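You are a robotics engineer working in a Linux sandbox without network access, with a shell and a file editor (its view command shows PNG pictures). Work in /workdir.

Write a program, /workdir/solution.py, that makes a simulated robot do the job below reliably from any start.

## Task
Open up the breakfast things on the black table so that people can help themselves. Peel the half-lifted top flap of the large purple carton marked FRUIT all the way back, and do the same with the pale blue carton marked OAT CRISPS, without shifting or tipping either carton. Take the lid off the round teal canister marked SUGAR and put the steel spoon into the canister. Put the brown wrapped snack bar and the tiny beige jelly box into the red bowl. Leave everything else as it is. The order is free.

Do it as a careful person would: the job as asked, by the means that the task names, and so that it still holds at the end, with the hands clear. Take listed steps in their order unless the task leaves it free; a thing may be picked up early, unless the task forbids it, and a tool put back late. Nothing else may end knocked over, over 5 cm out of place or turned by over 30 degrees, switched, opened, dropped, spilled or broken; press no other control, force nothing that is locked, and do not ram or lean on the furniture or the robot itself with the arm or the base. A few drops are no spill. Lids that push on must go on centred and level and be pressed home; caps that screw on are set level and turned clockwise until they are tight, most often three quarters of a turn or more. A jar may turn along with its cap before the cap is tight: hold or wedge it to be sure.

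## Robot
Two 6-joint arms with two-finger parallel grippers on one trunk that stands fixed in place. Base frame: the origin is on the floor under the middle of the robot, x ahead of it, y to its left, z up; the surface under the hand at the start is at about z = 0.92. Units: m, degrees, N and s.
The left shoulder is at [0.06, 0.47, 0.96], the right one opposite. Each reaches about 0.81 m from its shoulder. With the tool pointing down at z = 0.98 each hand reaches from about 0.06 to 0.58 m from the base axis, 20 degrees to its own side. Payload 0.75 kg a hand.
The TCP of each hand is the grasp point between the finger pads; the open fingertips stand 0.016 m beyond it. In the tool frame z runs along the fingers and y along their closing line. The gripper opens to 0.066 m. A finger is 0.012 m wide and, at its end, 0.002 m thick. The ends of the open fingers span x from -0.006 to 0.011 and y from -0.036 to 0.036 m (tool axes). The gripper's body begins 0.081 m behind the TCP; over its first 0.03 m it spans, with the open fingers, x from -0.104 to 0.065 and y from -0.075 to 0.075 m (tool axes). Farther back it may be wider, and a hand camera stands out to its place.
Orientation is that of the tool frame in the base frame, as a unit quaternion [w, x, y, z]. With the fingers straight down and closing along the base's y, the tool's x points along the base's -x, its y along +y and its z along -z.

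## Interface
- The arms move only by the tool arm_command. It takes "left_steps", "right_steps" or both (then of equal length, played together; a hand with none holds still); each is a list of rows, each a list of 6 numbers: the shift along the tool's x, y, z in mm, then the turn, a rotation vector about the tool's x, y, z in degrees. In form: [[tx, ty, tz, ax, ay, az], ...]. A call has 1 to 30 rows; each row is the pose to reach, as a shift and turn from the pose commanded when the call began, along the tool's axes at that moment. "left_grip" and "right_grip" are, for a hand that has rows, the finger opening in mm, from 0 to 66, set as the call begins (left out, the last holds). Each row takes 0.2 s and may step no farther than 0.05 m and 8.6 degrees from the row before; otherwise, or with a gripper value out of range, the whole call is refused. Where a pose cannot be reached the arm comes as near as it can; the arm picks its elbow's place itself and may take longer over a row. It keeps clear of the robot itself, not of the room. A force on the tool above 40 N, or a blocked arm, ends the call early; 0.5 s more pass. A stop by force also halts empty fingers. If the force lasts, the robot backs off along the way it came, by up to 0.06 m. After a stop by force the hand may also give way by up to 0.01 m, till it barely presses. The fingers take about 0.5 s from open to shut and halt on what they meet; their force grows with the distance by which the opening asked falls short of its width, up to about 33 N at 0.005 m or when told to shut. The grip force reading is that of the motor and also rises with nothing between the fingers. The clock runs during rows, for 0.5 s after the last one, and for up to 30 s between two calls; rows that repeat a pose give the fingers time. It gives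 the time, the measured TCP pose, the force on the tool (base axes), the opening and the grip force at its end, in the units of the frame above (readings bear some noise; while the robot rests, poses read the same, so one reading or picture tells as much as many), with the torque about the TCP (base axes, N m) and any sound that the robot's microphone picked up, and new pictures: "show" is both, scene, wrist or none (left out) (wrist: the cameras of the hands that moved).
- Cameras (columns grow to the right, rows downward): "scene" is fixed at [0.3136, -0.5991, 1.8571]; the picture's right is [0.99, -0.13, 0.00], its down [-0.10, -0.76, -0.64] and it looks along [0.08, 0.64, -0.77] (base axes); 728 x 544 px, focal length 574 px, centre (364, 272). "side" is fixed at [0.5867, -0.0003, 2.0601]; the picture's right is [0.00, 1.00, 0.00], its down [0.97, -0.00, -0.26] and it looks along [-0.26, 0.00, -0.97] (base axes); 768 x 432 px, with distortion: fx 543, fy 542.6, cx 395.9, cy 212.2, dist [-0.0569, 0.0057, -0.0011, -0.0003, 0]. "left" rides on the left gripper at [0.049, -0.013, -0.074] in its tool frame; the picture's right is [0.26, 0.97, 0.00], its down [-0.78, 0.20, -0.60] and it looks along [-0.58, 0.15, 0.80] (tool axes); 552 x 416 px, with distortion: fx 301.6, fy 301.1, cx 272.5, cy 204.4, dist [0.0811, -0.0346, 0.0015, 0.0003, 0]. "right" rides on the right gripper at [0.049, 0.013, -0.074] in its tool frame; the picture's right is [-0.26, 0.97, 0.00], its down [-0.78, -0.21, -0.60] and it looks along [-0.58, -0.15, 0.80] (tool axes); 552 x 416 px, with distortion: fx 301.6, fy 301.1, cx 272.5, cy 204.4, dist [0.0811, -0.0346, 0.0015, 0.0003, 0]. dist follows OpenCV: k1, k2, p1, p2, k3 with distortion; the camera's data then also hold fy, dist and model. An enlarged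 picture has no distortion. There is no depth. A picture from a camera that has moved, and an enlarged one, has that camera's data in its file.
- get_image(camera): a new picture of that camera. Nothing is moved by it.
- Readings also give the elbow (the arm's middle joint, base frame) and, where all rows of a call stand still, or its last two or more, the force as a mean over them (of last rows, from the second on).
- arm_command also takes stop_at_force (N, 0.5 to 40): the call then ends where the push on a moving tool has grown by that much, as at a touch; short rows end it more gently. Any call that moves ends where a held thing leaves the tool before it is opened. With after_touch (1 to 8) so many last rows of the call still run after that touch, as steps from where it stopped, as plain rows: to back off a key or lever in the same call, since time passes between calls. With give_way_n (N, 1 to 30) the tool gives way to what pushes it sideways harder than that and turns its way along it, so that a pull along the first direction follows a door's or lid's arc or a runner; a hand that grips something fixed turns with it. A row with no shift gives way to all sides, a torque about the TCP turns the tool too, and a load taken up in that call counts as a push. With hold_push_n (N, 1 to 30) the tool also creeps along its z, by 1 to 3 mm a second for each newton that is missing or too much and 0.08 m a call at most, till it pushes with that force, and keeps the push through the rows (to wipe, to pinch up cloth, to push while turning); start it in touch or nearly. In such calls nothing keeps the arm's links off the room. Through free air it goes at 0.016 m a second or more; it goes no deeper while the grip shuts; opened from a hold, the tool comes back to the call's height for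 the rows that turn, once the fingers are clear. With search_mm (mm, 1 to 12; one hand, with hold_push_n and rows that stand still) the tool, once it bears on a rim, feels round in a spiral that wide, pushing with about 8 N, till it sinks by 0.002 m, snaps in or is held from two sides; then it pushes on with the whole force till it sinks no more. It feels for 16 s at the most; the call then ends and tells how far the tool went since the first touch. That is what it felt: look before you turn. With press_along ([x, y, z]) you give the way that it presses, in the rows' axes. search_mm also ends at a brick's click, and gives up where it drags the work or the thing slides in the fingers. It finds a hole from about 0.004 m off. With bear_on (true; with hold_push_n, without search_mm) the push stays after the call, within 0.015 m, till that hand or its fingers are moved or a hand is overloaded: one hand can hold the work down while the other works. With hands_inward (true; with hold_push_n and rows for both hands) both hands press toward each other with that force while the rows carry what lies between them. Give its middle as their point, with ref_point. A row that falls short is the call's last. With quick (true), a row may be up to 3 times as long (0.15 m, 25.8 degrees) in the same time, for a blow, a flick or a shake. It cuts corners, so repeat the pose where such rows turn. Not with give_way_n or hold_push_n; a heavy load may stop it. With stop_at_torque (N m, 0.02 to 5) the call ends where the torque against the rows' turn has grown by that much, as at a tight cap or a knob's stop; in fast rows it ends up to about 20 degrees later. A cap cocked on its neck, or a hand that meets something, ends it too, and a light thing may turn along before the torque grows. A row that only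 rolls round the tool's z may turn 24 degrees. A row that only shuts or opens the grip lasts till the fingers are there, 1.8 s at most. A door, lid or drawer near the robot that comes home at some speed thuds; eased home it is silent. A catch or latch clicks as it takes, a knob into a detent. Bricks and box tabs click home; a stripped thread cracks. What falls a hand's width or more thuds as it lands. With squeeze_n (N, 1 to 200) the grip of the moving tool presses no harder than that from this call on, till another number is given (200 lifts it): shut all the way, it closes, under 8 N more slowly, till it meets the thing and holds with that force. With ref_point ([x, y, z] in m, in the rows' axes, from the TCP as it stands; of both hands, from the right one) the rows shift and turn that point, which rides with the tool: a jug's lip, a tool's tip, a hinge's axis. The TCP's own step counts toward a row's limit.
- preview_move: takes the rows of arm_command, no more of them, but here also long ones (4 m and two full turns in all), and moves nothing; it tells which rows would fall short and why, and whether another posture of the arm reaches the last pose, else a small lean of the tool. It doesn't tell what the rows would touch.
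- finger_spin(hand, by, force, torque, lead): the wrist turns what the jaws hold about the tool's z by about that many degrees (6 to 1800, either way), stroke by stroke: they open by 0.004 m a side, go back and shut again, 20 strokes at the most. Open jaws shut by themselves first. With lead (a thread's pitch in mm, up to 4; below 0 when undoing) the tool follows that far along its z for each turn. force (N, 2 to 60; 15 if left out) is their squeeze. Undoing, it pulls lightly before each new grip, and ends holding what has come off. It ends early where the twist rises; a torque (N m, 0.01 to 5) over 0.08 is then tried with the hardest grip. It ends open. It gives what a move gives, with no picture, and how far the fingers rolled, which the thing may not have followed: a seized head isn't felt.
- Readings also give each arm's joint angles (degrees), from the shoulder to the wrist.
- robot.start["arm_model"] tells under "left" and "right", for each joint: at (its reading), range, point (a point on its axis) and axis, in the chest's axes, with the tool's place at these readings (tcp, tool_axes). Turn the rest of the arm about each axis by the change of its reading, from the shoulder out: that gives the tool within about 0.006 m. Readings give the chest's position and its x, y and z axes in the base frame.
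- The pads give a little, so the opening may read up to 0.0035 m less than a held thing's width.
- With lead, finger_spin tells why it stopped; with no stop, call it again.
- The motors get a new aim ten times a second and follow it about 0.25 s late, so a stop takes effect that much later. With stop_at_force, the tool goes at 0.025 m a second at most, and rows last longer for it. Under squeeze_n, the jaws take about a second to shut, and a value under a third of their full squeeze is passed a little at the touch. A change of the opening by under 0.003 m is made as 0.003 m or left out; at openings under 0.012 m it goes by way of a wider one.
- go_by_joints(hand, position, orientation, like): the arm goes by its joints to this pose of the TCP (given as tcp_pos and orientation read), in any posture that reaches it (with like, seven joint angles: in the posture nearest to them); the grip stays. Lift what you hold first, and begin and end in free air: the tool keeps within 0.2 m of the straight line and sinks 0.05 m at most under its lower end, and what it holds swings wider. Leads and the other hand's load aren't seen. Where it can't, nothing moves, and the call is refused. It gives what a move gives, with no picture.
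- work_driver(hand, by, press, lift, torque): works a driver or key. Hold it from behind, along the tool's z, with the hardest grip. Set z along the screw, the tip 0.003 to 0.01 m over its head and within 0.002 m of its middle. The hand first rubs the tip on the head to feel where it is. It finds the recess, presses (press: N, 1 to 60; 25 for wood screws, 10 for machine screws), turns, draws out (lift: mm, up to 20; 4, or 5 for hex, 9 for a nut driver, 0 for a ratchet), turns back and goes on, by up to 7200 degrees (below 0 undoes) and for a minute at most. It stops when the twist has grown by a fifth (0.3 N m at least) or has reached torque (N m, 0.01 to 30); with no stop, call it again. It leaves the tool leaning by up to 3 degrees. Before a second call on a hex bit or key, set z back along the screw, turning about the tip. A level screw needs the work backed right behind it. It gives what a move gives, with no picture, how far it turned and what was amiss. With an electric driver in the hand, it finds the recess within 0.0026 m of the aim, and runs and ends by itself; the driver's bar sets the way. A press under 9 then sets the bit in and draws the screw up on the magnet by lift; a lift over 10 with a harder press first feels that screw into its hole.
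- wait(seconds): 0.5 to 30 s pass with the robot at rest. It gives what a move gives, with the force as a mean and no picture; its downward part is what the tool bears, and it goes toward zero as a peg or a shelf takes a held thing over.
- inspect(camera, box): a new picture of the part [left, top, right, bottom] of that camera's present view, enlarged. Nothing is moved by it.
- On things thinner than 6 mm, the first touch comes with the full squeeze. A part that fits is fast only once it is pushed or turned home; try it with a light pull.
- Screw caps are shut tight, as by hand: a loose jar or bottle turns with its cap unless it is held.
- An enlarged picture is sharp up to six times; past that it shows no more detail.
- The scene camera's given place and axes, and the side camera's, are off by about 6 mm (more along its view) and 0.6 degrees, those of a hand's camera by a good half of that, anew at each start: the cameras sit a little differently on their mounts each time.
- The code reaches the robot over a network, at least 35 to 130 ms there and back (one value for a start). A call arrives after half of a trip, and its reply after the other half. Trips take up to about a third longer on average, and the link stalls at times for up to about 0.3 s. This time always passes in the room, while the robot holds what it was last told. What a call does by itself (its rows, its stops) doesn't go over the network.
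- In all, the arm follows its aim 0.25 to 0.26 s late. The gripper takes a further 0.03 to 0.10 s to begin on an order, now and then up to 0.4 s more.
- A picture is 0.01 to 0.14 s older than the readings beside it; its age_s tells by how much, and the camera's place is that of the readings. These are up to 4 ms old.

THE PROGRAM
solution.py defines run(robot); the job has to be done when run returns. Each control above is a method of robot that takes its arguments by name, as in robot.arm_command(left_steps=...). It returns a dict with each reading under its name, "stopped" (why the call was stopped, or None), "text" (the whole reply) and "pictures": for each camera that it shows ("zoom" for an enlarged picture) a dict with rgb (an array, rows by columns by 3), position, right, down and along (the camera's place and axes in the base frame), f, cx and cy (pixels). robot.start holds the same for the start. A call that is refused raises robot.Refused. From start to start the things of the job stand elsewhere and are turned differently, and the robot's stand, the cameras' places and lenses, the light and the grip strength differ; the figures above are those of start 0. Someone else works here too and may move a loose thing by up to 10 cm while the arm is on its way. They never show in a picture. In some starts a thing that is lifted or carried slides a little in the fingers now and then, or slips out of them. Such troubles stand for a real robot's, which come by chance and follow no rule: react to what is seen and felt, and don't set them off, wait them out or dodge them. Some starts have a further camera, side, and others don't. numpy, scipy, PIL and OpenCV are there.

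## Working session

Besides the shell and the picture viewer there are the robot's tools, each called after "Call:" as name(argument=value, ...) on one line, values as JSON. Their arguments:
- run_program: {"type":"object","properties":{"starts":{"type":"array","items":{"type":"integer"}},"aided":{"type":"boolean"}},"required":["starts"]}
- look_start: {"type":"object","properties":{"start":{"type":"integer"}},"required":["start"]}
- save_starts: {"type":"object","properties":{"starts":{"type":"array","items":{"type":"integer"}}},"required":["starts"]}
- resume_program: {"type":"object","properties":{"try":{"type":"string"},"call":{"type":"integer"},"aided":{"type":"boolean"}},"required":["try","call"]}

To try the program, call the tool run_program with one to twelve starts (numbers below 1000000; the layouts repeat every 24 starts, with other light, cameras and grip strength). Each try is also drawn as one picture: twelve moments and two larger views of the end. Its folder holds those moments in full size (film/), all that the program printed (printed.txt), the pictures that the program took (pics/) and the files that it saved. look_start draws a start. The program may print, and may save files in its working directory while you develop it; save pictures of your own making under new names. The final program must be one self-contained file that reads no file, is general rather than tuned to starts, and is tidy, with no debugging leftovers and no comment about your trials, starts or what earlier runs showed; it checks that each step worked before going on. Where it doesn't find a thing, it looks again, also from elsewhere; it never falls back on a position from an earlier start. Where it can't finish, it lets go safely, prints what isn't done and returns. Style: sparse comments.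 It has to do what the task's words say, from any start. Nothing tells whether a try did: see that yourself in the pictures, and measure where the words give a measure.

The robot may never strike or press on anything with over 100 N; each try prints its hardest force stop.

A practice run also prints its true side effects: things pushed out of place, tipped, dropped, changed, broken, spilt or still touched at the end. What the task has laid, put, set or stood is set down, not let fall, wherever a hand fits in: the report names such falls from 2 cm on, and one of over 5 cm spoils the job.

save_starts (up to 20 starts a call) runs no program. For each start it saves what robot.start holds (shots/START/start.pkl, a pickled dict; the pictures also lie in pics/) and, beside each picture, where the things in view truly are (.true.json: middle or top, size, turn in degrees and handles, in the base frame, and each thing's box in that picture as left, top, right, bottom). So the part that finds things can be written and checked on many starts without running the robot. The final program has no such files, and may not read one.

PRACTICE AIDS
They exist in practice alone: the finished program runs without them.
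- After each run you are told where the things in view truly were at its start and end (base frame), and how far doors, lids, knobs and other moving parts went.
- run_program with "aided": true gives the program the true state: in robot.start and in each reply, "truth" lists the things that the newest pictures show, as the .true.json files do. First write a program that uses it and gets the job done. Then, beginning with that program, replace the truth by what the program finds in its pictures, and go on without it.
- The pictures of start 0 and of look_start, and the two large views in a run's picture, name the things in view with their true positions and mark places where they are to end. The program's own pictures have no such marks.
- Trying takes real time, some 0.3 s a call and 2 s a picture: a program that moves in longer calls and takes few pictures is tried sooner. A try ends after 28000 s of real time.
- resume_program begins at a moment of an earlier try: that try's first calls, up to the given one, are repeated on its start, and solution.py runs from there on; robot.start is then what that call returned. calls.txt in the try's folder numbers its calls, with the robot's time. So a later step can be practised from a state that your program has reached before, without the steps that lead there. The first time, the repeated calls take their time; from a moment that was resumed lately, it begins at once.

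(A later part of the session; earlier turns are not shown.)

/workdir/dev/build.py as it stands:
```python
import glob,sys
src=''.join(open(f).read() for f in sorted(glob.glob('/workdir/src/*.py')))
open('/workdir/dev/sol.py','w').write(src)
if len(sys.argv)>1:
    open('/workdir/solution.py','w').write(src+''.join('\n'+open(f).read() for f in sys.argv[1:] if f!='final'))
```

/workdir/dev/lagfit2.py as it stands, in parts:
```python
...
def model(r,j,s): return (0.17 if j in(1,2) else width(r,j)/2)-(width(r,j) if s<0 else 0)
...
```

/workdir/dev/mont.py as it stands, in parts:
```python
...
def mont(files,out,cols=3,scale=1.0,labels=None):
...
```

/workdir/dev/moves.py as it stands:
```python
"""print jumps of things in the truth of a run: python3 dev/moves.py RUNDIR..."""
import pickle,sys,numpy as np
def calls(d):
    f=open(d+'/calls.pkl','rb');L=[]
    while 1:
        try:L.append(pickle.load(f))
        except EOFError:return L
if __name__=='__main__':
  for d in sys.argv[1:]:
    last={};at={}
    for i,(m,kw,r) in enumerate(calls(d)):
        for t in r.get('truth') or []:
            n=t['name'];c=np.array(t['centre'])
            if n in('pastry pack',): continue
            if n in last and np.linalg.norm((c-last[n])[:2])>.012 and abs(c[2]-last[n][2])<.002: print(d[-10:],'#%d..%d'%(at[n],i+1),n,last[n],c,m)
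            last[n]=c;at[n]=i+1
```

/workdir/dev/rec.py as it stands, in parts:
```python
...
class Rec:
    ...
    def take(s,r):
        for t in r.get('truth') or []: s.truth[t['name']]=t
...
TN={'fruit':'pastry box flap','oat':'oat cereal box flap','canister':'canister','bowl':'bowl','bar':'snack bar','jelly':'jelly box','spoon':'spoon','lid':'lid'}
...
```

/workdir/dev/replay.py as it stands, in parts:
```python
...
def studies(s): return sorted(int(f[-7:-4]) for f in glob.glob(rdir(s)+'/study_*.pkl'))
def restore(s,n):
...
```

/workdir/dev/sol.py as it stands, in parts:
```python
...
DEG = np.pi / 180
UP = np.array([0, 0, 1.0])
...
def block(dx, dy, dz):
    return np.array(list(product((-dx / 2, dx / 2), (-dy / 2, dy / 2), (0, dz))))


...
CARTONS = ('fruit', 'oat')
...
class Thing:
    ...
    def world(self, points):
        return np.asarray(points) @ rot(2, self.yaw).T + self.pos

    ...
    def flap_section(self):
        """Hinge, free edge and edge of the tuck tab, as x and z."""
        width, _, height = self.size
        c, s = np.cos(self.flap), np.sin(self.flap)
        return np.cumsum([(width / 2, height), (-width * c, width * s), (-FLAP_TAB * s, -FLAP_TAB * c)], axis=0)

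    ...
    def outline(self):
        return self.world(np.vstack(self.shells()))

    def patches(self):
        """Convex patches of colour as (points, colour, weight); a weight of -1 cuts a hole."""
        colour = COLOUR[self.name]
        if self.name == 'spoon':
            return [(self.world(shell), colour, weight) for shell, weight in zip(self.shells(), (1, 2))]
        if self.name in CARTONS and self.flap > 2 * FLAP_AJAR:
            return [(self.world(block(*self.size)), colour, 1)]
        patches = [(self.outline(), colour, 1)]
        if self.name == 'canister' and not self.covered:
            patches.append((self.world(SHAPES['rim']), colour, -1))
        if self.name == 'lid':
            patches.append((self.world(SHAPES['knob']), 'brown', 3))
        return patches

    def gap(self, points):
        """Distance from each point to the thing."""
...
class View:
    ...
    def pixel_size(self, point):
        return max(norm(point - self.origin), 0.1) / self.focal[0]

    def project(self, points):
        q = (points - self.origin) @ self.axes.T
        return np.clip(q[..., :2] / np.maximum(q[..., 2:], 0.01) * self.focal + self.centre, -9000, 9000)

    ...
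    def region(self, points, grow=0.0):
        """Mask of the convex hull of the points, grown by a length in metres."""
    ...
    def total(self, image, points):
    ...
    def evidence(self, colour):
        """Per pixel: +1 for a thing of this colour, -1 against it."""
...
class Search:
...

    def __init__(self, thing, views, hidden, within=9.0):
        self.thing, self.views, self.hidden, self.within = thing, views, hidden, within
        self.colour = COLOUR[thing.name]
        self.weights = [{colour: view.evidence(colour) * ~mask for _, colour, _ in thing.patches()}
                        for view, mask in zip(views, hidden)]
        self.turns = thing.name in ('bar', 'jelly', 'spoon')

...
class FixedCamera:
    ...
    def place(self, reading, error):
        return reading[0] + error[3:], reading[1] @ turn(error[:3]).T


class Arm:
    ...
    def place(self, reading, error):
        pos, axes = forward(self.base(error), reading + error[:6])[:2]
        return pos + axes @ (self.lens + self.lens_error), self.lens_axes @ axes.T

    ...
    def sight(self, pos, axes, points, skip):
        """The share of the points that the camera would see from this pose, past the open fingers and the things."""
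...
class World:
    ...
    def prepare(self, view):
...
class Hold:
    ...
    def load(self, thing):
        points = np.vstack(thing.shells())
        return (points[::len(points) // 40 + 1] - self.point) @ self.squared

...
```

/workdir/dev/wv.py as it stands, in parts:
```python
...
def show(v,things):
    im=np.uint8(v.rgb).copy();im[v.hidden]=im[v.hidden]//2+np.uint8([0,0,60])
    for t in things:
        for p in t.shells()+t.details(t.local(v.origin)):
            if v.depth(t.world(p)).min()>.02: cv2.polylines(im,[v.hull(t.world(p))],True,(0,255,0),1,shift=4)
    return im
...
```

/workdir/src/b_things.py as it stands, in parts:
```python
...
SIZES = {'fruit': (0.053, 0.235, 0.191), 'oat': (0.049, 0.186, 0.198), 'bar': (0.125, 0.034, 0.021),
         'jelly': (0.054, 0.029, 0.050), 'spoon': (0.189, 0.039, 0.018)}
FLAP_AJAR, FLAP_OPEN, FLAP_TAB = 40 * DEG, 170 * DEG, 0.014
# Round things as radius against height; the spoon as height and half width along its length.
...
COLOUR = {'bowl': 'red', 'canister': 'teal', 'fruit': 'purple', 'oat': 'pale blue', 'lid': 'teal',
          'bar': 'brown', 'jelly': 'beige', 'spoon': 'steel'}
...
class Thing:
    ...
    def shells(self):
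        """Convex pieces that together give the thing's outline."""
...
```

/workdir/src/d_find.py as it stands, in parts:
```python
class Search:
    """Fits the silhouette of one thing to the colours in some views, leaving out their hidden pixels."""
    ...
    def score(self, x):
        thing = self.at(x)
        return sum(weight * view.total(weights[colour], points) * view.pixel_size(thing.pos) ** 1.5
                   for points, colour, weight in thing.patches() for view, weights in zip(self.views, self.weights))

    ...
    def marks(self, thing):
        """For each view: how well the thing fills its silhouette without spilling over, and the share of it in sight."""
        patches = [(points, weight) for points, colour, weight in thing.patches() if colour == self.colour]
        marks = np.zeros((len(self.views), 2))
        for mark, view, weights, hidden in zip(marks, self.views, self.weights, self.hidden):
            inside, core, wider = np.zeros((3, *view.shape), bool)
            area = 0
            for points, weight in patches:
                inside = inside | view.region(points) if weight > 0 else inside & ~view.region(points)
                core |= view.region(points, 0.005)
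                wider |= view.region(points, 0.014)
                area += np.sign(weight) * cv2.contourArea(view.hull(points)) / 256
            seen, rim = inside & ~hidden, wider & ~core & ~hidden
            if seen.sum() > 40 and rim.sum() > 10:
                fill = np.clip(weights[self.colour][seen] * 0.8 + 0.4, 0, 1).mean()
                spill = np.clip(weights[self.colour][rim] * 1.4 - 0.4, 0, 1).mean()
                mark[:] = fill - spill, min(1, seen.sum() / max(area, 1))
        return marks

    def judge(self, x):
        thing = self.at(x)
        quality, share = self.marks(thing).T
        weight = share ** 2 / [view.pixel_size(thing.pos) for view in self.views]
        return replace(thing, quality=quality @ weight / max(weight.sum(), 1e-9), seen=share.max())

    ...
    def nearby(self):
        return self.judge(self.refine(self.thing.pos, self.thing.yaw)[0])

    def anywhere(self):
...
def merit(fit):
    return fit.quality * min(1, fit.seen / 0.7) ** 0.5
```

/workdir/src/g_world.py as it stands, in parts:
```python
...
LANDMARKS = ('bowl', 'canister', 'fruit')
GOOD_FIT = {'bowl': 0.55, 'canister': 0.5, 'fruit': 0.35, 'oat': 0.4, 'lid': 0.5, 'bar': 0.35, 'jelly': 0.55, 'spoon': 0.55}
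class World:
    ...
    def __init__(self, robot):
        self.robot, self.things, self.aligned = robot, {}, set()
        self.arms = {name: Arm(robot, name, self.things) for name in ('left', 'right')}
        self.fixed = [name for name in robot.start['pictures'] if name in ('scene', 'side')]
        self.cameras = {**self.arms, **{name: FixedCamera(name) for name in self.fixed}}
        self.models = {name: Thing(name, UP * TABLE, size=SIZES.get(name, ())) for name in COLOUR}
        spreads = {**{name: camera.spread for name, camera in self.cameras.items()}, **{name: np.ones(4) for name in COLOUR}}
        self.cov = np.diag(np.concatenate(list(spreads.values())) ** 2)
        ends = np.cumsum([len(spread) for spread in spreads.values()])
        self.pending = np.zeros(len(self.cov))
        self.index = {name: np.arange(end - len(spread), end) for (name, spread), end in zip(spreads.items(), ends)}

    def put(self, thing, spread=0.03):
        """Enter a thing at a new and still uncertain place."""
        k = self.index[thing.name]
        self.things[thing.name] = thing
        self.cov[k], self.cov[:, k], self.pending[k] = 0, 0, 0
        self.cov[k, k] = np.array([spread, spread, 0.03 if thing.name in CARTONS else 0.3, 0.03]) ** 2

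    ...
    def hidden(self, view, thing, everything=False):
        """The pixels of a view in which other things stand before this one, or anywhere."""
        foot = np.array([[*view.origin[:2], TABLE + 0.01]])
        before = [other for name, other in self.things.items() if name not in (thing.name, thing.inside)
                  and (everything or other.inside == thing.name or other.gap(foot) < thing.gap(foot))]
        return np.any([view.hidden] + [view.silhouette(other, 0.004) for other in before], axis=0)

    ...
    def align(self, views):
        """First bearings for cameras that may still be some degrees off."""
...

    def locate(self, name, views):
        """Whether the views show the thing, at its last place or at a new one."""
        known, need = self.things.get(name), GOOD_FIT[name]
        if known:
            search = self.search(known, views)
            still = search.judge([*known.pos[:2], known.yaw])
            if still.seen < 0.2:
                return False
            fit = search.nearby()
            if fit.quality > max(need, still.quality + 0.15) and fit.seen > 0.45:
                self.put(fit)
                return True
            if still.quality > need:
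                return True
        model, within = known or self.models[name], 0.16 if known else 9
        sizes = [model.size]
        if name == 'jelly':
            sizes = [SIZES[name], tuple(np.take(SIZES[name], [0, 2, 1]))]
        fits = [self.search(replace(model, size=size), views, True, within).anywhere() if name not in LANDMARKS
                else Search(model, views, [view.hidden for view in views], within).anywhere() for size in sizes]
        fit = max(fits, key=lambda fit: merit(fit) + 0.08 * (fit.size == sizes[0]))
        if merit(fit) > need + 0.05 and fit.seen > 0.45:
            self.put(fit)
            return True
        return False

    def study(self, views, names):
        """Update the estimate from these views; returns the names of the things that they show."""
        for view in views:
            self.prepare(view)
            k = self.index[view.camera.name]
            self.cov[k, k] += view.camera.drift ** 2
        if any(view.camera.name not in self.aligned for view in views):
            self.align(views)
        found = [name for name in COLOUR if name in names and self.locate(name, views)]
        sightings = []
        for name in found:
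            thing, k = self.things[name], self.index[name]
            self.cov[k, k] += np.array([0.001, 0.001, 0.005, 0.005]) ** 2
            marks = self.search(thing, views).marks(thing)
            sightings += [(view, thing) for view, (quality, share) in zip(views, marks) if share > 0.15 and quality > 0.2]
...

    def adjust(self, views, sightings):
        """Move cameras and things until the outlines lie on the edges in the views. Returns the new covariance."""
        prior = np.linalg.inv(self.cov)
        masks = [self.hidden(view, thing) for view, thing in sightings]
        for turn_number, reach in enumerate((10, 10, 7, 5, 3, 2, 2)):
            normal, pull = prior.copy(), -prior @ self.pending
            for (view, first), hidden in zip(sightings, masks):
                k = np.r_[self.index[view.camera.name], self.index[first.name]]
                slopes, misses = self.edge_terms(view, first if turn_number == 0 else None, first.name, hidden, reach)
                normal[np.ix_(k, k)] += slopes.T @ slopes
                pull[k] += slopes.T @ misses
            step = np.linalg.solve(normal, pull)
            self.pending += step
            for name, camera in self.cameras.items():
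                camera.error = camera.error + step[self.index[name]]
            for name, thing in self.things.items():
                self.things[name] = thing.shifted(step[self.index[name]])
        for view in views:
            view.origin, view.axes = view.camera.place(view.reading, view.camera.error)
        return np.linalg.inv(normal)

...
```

View /workdir/view/m.png

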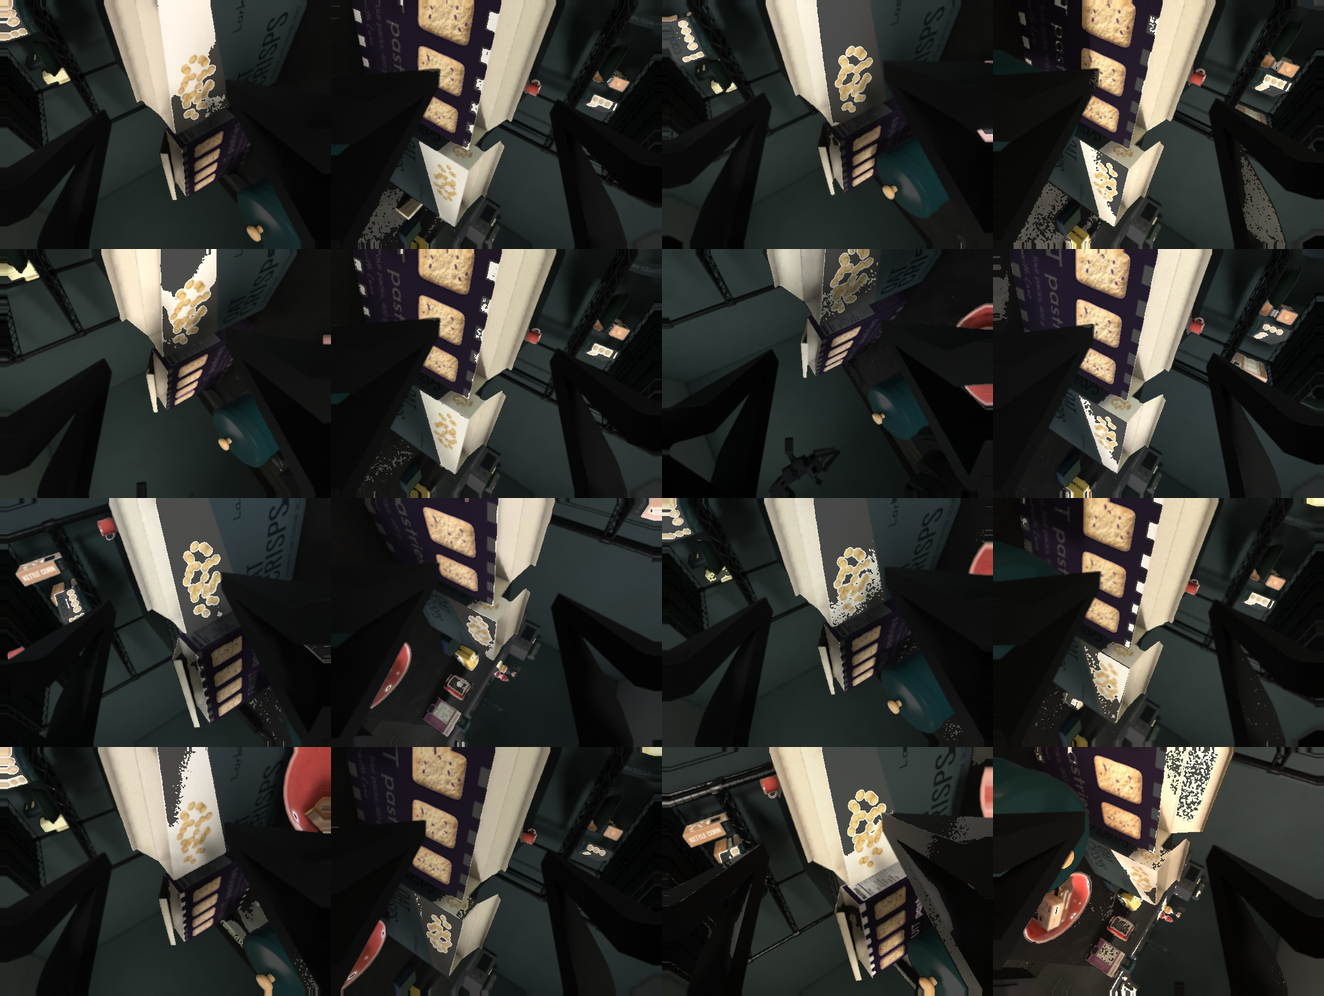

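```bash
cd /workdir && cat > /tmp/q.py <<'E'
import sys;sys.path.insert(0,'dev')
from replay import *
import replay
ims=[];lab=[]
for d,n in (('014_start0',155),('016_start1',210),('016_start4',195),('016_start1',158),('016_start4',142),('014_start2',134)):
    replay.rdir=lambda s:'runs/'+d
    J,views,names,truth=restore(0,n);W=J.world
    for k in CARTONS: J.things[k].flap=truth[TN[k]+' flap']['now']*DEG
    for v in views: W.prepare(v)
    v=views[0]
    for k in CARTONS:
        t=J.things[k]
        if t.flap<2: continue
        for side in(-1,1):
            P=t.world([(x,side*t.size[1]/2,z) for x,z in [(-t.size[0]/2,t.size[2]),*t.flap_section()]]);px=v.project(P);c=np.int32(px[1:].mean(0))
            if not(50<c[0]<500 and 50<c[1]<360): continue
            im=cv2.resize(np.uint8(v.rgb[c[1]-45:c[1]+45,c[0]-45:c[0]+45]),None,fx=4,fy=4,interpolation=cv2.INTER_CUBIC)
            cv2.polylines(im,[np.int32((px-c+45.5)*4)],False,(255,0,0),1);ims.append(im);lab.append('%s %s %d'%(d[-6:],k,t.flap/DEG))
mont(ims,'view/m.png',4,1,lab)
E
python3 /tmp/q.py; python3 - <<'E'
import json,glob
f=sorted(glob.glob('/workdir/shots/0/pics/*scene*.true.json'))[0]
d=json.load(open(f));d=d if isinstance(d,list) else d.get('things',d)
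for t in d:
    if 'flap' in t['name']: print(t)
E
```

```text
{'name': 'pastry box flap', 'centre': [0.552, 0.208, 1.13], 'handles': [[0.536, 0.208, 1.144]], 'moves': 'turns', 'axis': [0.0, 1.0, 0.0], 'pivot': [0.577, 0.208, 1.111], 'now': 39.6, 'shut_open': [0.0, 170.0], 'box': [408, 139, 456, 232]}
{'name': 'oat cereal box flap', 'centre': [0.552, -0.042, 1.135], 'handles': [[0.538, -0.042, 1.149]], 'moves': 'turns', 'axis': [0.0, 1.0, 0.0], 'pivot': [0.574, -0.042, 1.118], 'now': 39.8, 'shut_open': [0.0, 170.0], 'box': [439, 236, 491, 335]}
```

View /workdir/view/m.png

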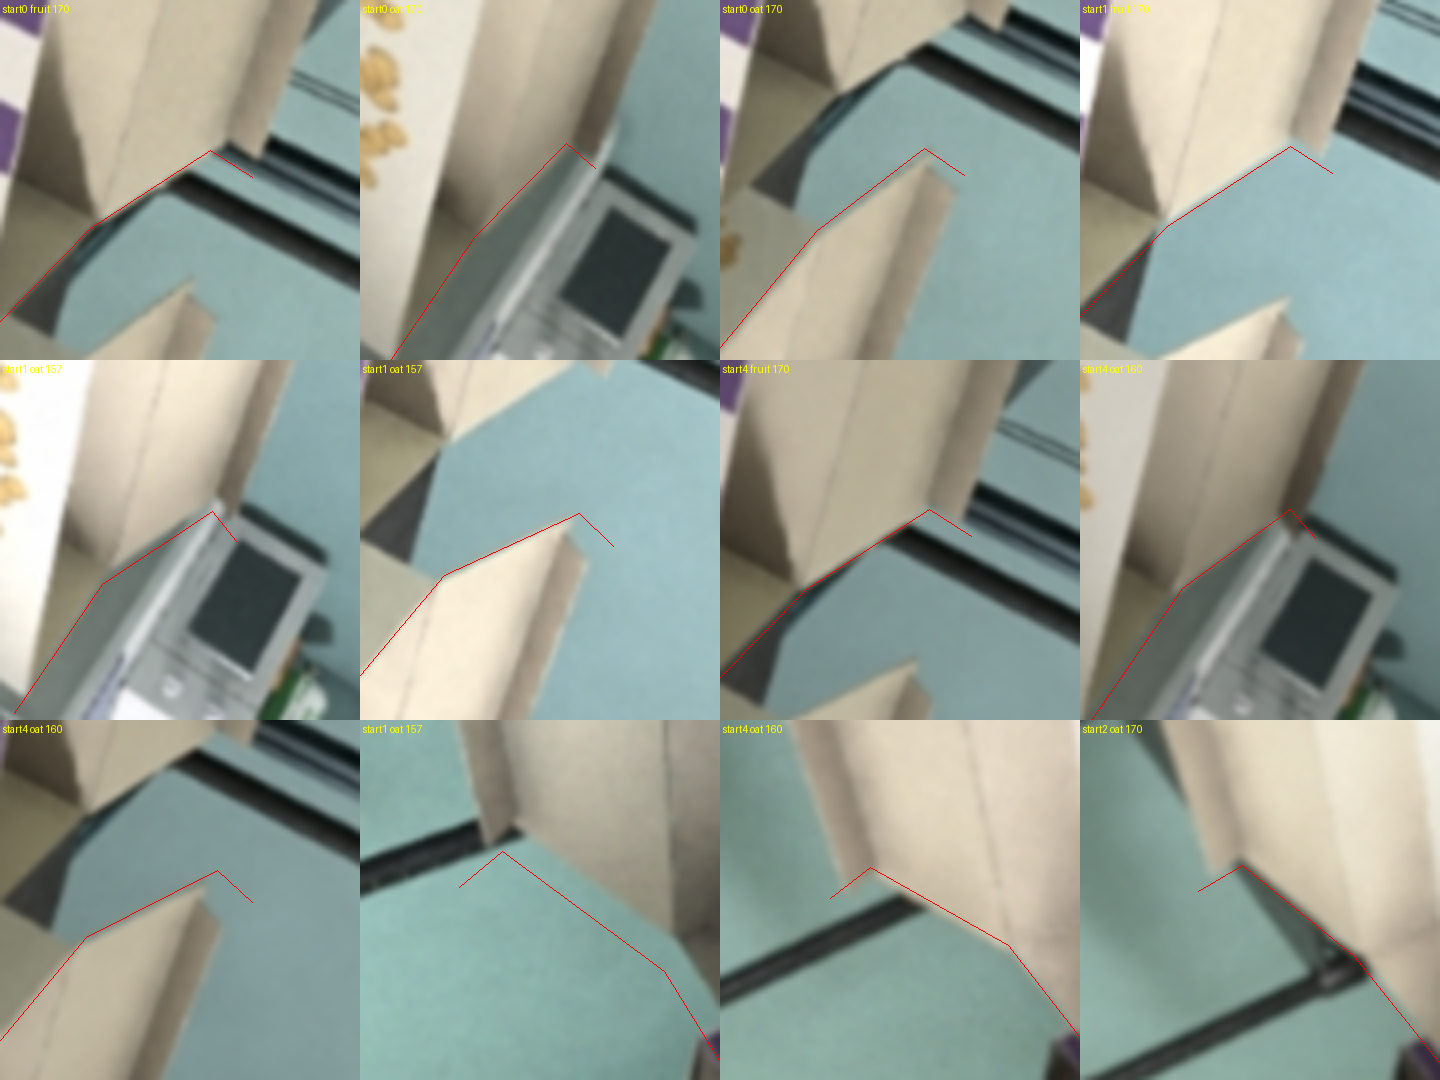

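```bash
cd /workdir && python3 - <<'E'
import re
def sub(f,a,b,n=1):
    s=open(f).read();assert a in s,(f,a[:50]);open(f,'w').write(s.replace(a,b,n))
sub('src/b_things.py',"170 * DEG, 0.014","170 * DEG, 0.012")
sub('src/d_find.py','''        """For each view: how well the thing fills its silhouette without spilling over, and the share of it in sight."""''',
'''        """For each view: how well the thing fills its silhouette without spilling over, and its share and pixels in sight."""''')
sub('src/d_find.py',"marks = np.zeros((len(self.views), 2))","marks = np.zeros((len(self.views), 3))")
sub('src/d_find.py',"mark[:] = fill - spill, min(1, seen.sum() / max(area, 1))","mark[:] = fill - spill, min(1, seen.sum() / max(area, 1)), seen.sum()")
sub('src/d_find.py',"quality, share = self.marks(thing).T","quality, share, _ = self.marks(thing).T")
s=open('src/g_world.py').read()
a=s.index('    def locate(');b=s.index('    def adjust(')
s=s[:a]+'''    def locate(self, name, views):
        """Whether the views show the thing, at its last place or at a new one."""
        known, need = self.things.get(name), GOOD_FIT[name]
        if not known:
            return self.discover(self.models[name], views)
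        search, here = self.search(known, views), [*known.pos[:2], known.yaw]
        shown = [quality for quality, share, pixels in search.marks(known) if share > 0.2 or pixels > 1000]
        if not shown:
            return False
        still, fit = search.judge(here), search.nearby()
        if fit.quality > max(need, still.quality + 0.15) and fit.seen > 0.45:
            self.put(fit)
            return True
        return still.quality > need or self.discover(known, views, 0.16, search.score(here)) or max(shown) > need + 0.1

    def discover(self, model, views, within=9.0, rival=-np.inf):
        """Look for a thing at a new place, which has to score better than its rival."""
        sizes = [SIZES['jelly'], tuple(np.take(SIZES['jelly'], [0, 2, 1]))] if model.name == 'jelly' else [model.size]
        fits = [self.search(replace(model, size=size), views, True, within).anywhere() if model.name not in LANDMARKS
                else Search(model, views, [view.hidden for view in views], within).anywhere() for size in sizes]
        fit = max(fits, key=lambda fit: merit(fit) + 0.08 * (fit.size == sizes[0]))
        if merit(fit) < GOOD_FIT[model.name] + 0.05 or fit.seen < 0.45 or self.search(fit, views).score([*fit.pos[:2], fit.yaw]) < rival:
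            return False
        self.put(fit)
        return True

    def find_flap(self, name, views):
        """Set a flap to the angle at which it covers the most bare card."""
        carton, k = self.things[name], self.index[name][3]
        cards = [np.where(view.masks['beige'] | view.masks['brown'], 1, -1) * view.pixel_size(carton.pos) ** 1.5
                 * ~(self.hidden(view, carton) | view.region(carton.world(block(*carton.size)))) for view in views]
        self.things[name] = max((replace(carton, flap=angle) for angle in np.arange(10, 173, 2) * DEG), key=lambda each: sum(
            view.total(card, each.world(each.shells()[1])) for view, card in zip(views, cards)))
        self.cov[k], self.cov[:, k], self.cov[k, k] = 0, 0, 0.1 ** 2

    def study(self, views, names):
        """Update the estimate from these views; returns the names of the things that they show."""
        for view in views:
            self.prepare(view)
            k = self.index[view.camera.name]
            self.cov[k, k] += view.camera.drift ** 2
        if any(view.camera.name not in self.aligned for view in views):
            self.align(views)
        found = [name for name in COLOUR if name in names and self.locate(name, views)]
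        sightings = []
        for name in found:
            k = self.index[name]
            self.cov[k, k] += np.array([0.001, 0.001, 0.005, 0.005]) ** 2
            if name in self.pushed:
                self.find_flap(name, views)
                self.pushed.remove(name)
            thing = self.things[name]
            sightings += [(view, thing) for view, (quality, share, pixels) in zip(views, self.search(thing, views).marks(thing))
                          if (share > 0.15 or pixels > 1000) and quality > 0.2]
        self.cov, self.pending = self.adjust(views, sightings), 0 * self.pending
        return found

'''+s[b:]
s=s.replace("self.robot, self.things, self.aligned = robot, {}, set()","self.robot, self.things, self.aligned, self.pushed = robot, {}, set(), set()")
open('src/g_world.py','w').write(s)
E
python3 dev/build.py && cat > dev/t_flap.py <<'E'
import sys;sys.path.insert(0,'dev')
from replay import *
import replay
for d in sorted(glob.glob('runs/%s_start*'%sys.argv[1])):
    replay.rdir=lambda s:d
    for n in studies(0):
        J,views,names,truth=restore(0,n)
        if len(names)==1 and names[0] in CARTONS and J.things[names[0]].flap>2:
            W=J.world;k=names[0];W.pushed.add(k);i=W.index[k];W.cov[i[:3],i[:3]]+=np.array([.003,.001,.01])**2
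            f=W.study(views,names);T=truth[TN[k]+' flap'];t=J.things[k]
            print(d[-11:],n,f,T['now'],'%.0f'%(t.flap/DEG),(t.pos-T['pivot']+[t.size[0]/2,0,0])[:2]*1000)
E
python3 dev/t_flap.py '01[46]'
```

```text
/014_start0 101 ['oat'] 170.0 171 [ 3.   -1.57]
/014_start0 155 ['fruit'] 170.0 168 [ 4.76 -2.66]
/014_start2 134 ['oat'] 170.0 172 [ 1.59 -4.84]
/014_start2 187 ['fruit'] 170.0 171 [ 1.74 -6.83]
/016_start0 268 ['oat'] 165.2 167 [ 3.15 -1.32]
/016_start0 320 ['fruit'] 170.0 168 [ 4.55 -2.44]
/016_start1 158 ['oat'] 157.9 165 [0.57 0.79]
/016_start1 210 ['fruit'] 170.0 172 [0.22 0.27]
016_start10 205 ['oat'] 170.0 173 [-1.63  3.7 ]
016_start10 258 ['fruit'] 170.0 38 [   1.63 -134.22]
/016_start3 181 ['oat'] 170.0 172 [-1.06 -0.37]
/016_start3 234 ['fruit'] 162.7 167 [-2.45 -1.82]
/016_start4 142 ['oat'] 160.5 163 [0.11 1.19]
/016_start4 195 ['fruit'] 170.0 172 [-0.06 -1.21]
/016_start5 199 ['oat'] 166.9 170 [-2.46  1.73]
/016_start5 252 ['fruit'] 129.7 149 [-15.22   4.41]
```

```bash
cd /workdir && cat > /tmp/q.py <<'E'
import sys;sys.path.insert(0,'dev')
from replay import *
J,views,names,truth=restore(10,258);W=J.world;t0=J.things['fruit']
f=W.study(views,names);t1=J.things['fruit']
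for t in(t0,t1):
    S=W.search(t,views);print(S.marks(t),[Search(t,[v],[h]).score([*t.pos[:2],0]) for v,h in zip(views,S.hidden)])
ims=[show(v,[t0,t1]) for v in views]+[np.uint8(np.dstack([v.evidence('purple')*120+128]*3)) for v in views]
mont(ims,'view/m.png',2,1,['']*4)
E
python3 /tmp/q.py
```

```text
[[    0.74     0.09 27962.  ]
 [    0.29     0.78  3851.  ]] [np.float64(0.5555969683104509), np.float64(-0.11146059375623682)]
[[    0.62     0.81 34230.  ]
 [    0.31     0.34  1911.  ]] [np.float64(0.7516779166236323), np.float64(-0.033269649747182176)]
```

View /workdir/view/m.png

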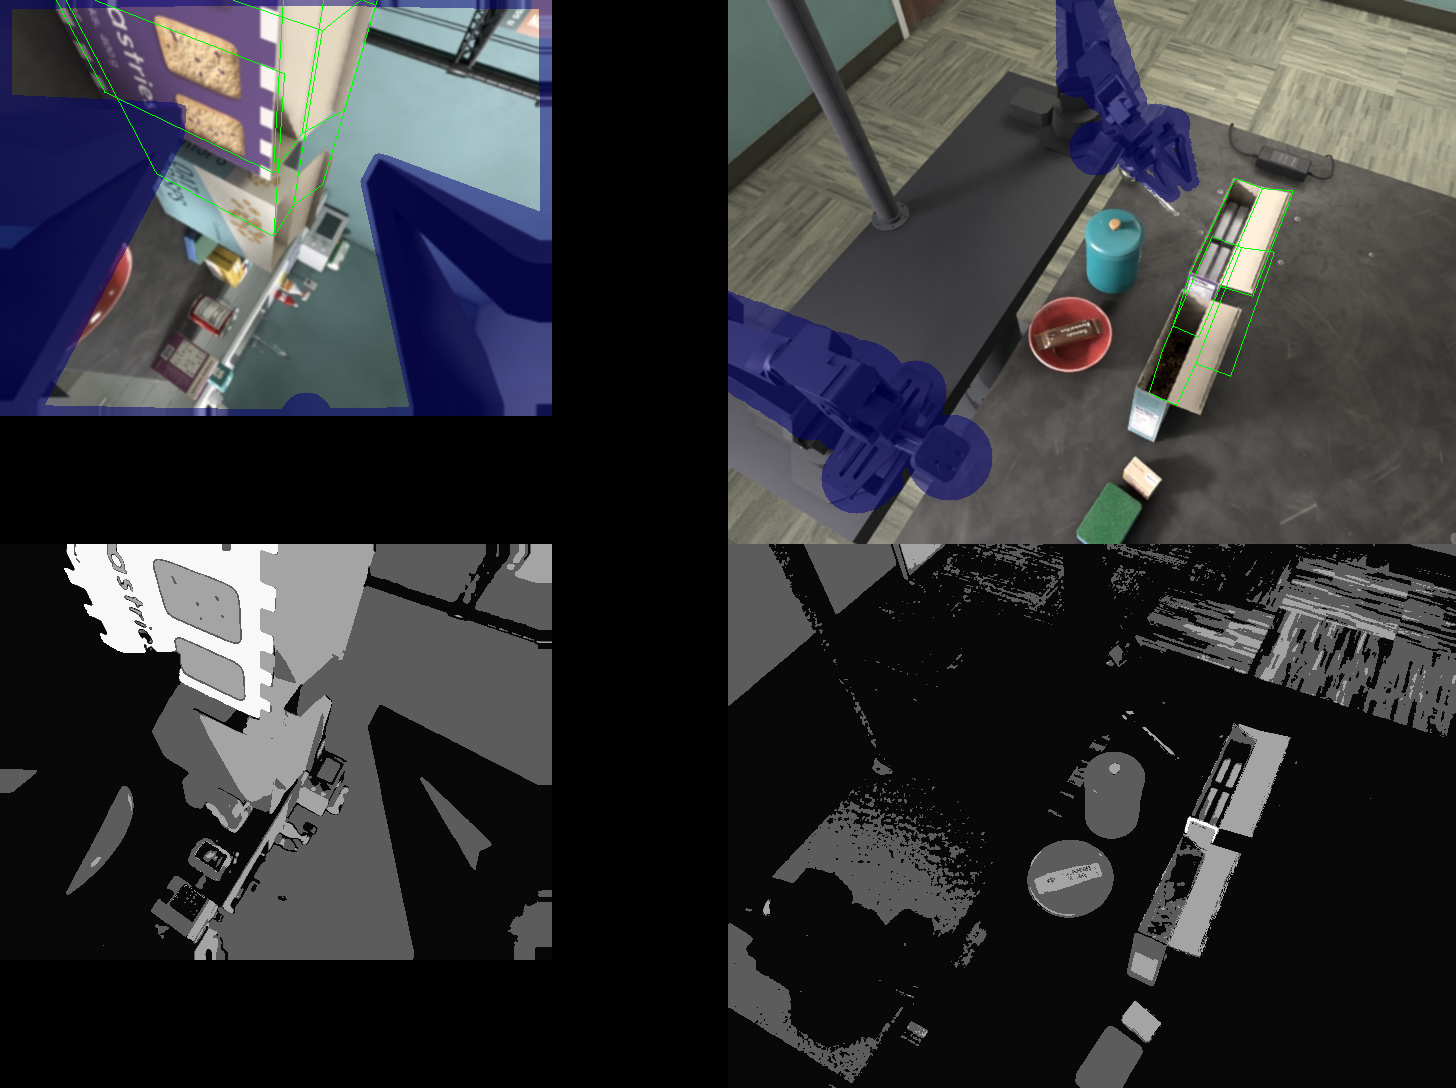

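```bash
cd /workdir && cat > dev/ed.py <<'E'
def sub(f,a,b,n=1):
    f='/workdir/src/'+f+'.py';s=open(f).read();assert a in s,(f,a[:60]);open(f,'w').write(s.replace(a,b,n))
def between(f,a,b,new):
    f='/workdir/src/'+f+'.py';s=open(f).read();i=s.index(a);j=s.index(b,i) if b else len(s);open(f,'w').write(s[:i]+new+s[j:])
E
python3 - <<'E'
import sys;sys.path.insert(0,'/workdir/dev')
from ed import *
sub('b_things',"return [(self.world(block(*self.size)), colour, 1)]","body = self.world(block(*self.size))\n            return [(body, colour, 1), (body[1::2], colour, -1)]")
sub('g_world','''        if merit(fit) < GOOD_FIT[model.name] + 0.05 or fit.seen < 0.45 or self.search(fit, views).score([*fit.pos[:2], fit.yaw]) < rival:
            return False
''','''        core = (fit.outline() + fit.outline().mean(0)) / 2
        taken = any(other.gap(core).min() < -0.006 for other in self.things.values() if other.name != fit.name)
        if merit(fit) < GOOD_FIT[fit.name] + 0.05 or fit.seen < 0.45 or taken:
            return False
''')
sub('g_world',"self.discover(known, views, 0.16, search.score(here)) or max(shown) > need + 0.1","self.discover(known, views, 0.16) or max(shown) > need + 0.1")
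sub('g_world','''within=9.0, rival=-np.inf):
        """Look for a thing at a new place, which has to score better than its rival."""''','''within=9.0):
        """Look for a thing at a new place."""''')
E
python3 dev/build.py; python3 dev/t_flap.py '016' | grep start10; cat > /tmp/q.py <<'E'
import sys;sys.path.insert(0,'dev')
from replay import *
import replay
ims=[];lab=[]
for d in sorted(glob.glob('runs/01[46]_start*')):
    replay.rdir=lambda s:d
    for n in studies(0)[1:]:
        J,views,names,truth=restore(0,n)
        if len(views)==3 and (names[0]=='bowl' or (names==['canister'] and not J.things['canister'].covered)):
            v=views[0];J.world.prepare(v);c=np.int32(v.project(J.things[names[0]].pos+UP*(.04 if names[0]=='bowl' else .135)))
            c=np.clip(c,110,[441,305]);im=np.uint8(v.rgb).copy()
            ims.append(im[c[1]-110:c[1]+110,c[0]-110:c[0]+110]);lab.append('%s %s'%(d[-9:],names[-1]))
            m=np.uint8(np.dstack([v.masks['red']*255,v.masks['brown']*255,v.masks['beige']*255]));m[v.hidden]=90
            ims.append(m[c[1]-110:c[1]+110,c[0]-110:c[0]+110]);lab.append('')
mont(ims,'view/m.png',8,1,lab)
E
python3 /tmp/q.py
```

```text
016_start10 205 ['oat'] 170.0 173 [-1.63  3.7 ]
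016_start10 258 ['fruit'] 170.0 172 [0.65 2.97]
```

View /workdir/view/m.png

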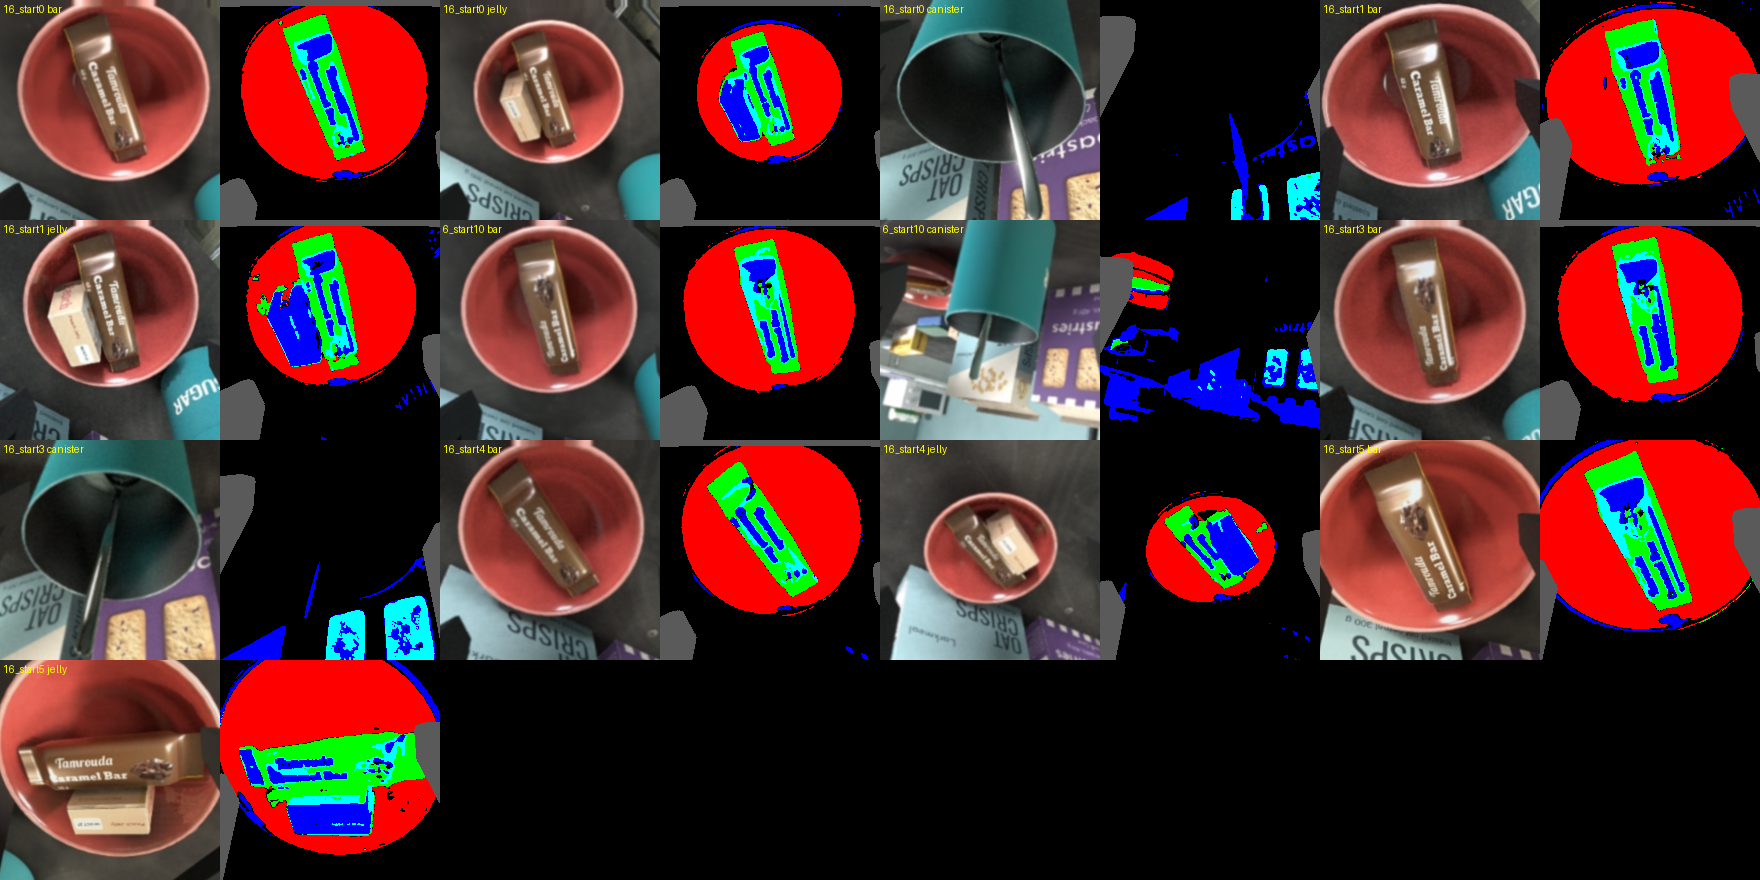

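```bash
cd /workdir
grep -rhoE "[^.;]*commanded[^.;]*" runs/*/printed.txt runs/*/calls.txt runs/*/dev.txt 2>/dev/null | sed 's/[0-9.]\+/N/g' | sort | uniq -c | sort -rn | head; python3 - <<'E'
import sys;sys.path.insert(0,'dev')
from moves import *
import glob,re,collections
C=collections.Counter()
for d in sorted(glob.glob('runs/0*')):
    try:L=calls(d)
    except Exception: continue
    for m,kw,r in L:
        for l in r.get('text','').split('\n'):
            if not re.match(r'(left|right)_|time_s|chest',l): C[re.sub(r'[-0-9.]+','N',l)[:260]]+=1
for k,v in C.most_common(25): print(v,k)
E
head -5 runs/016_start0/calls.txt | cut -c1-200
```

```text
     15  the commanded pose is now the measured one
     14  the commanded pose is now the measured one 
      1  the commanded pose now lies on the row's line, as far along as the tool got
      1  the commanded pose is now the measured one ['heard: thud']
1319 right joints allow a turn about the tool's z of: [N, N]
1006 left joints allow a turn about the tool's z of: [N, N]
656 taken
73 stops so far: N, the hardest at N N
12 stopped in row N (right hand): the held thing left the tool; the commanded pose is now the measured one
7 heard: pop
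2 stopped in row N (left hand): the held thing left the tool; the commanded pose is now the measured one
1 heard: thud
1 heard: thud, thud
1 stopped in row N (left hand): the force on the tool passed its limit at N N (the readings are from after the stop); the commanded pose is now the measured one
1 0.1 s get_image
2 0.2 s get_image
3 2.2 s arm_command
4 2.3 s get_image
5 5.1 s arm_command
```

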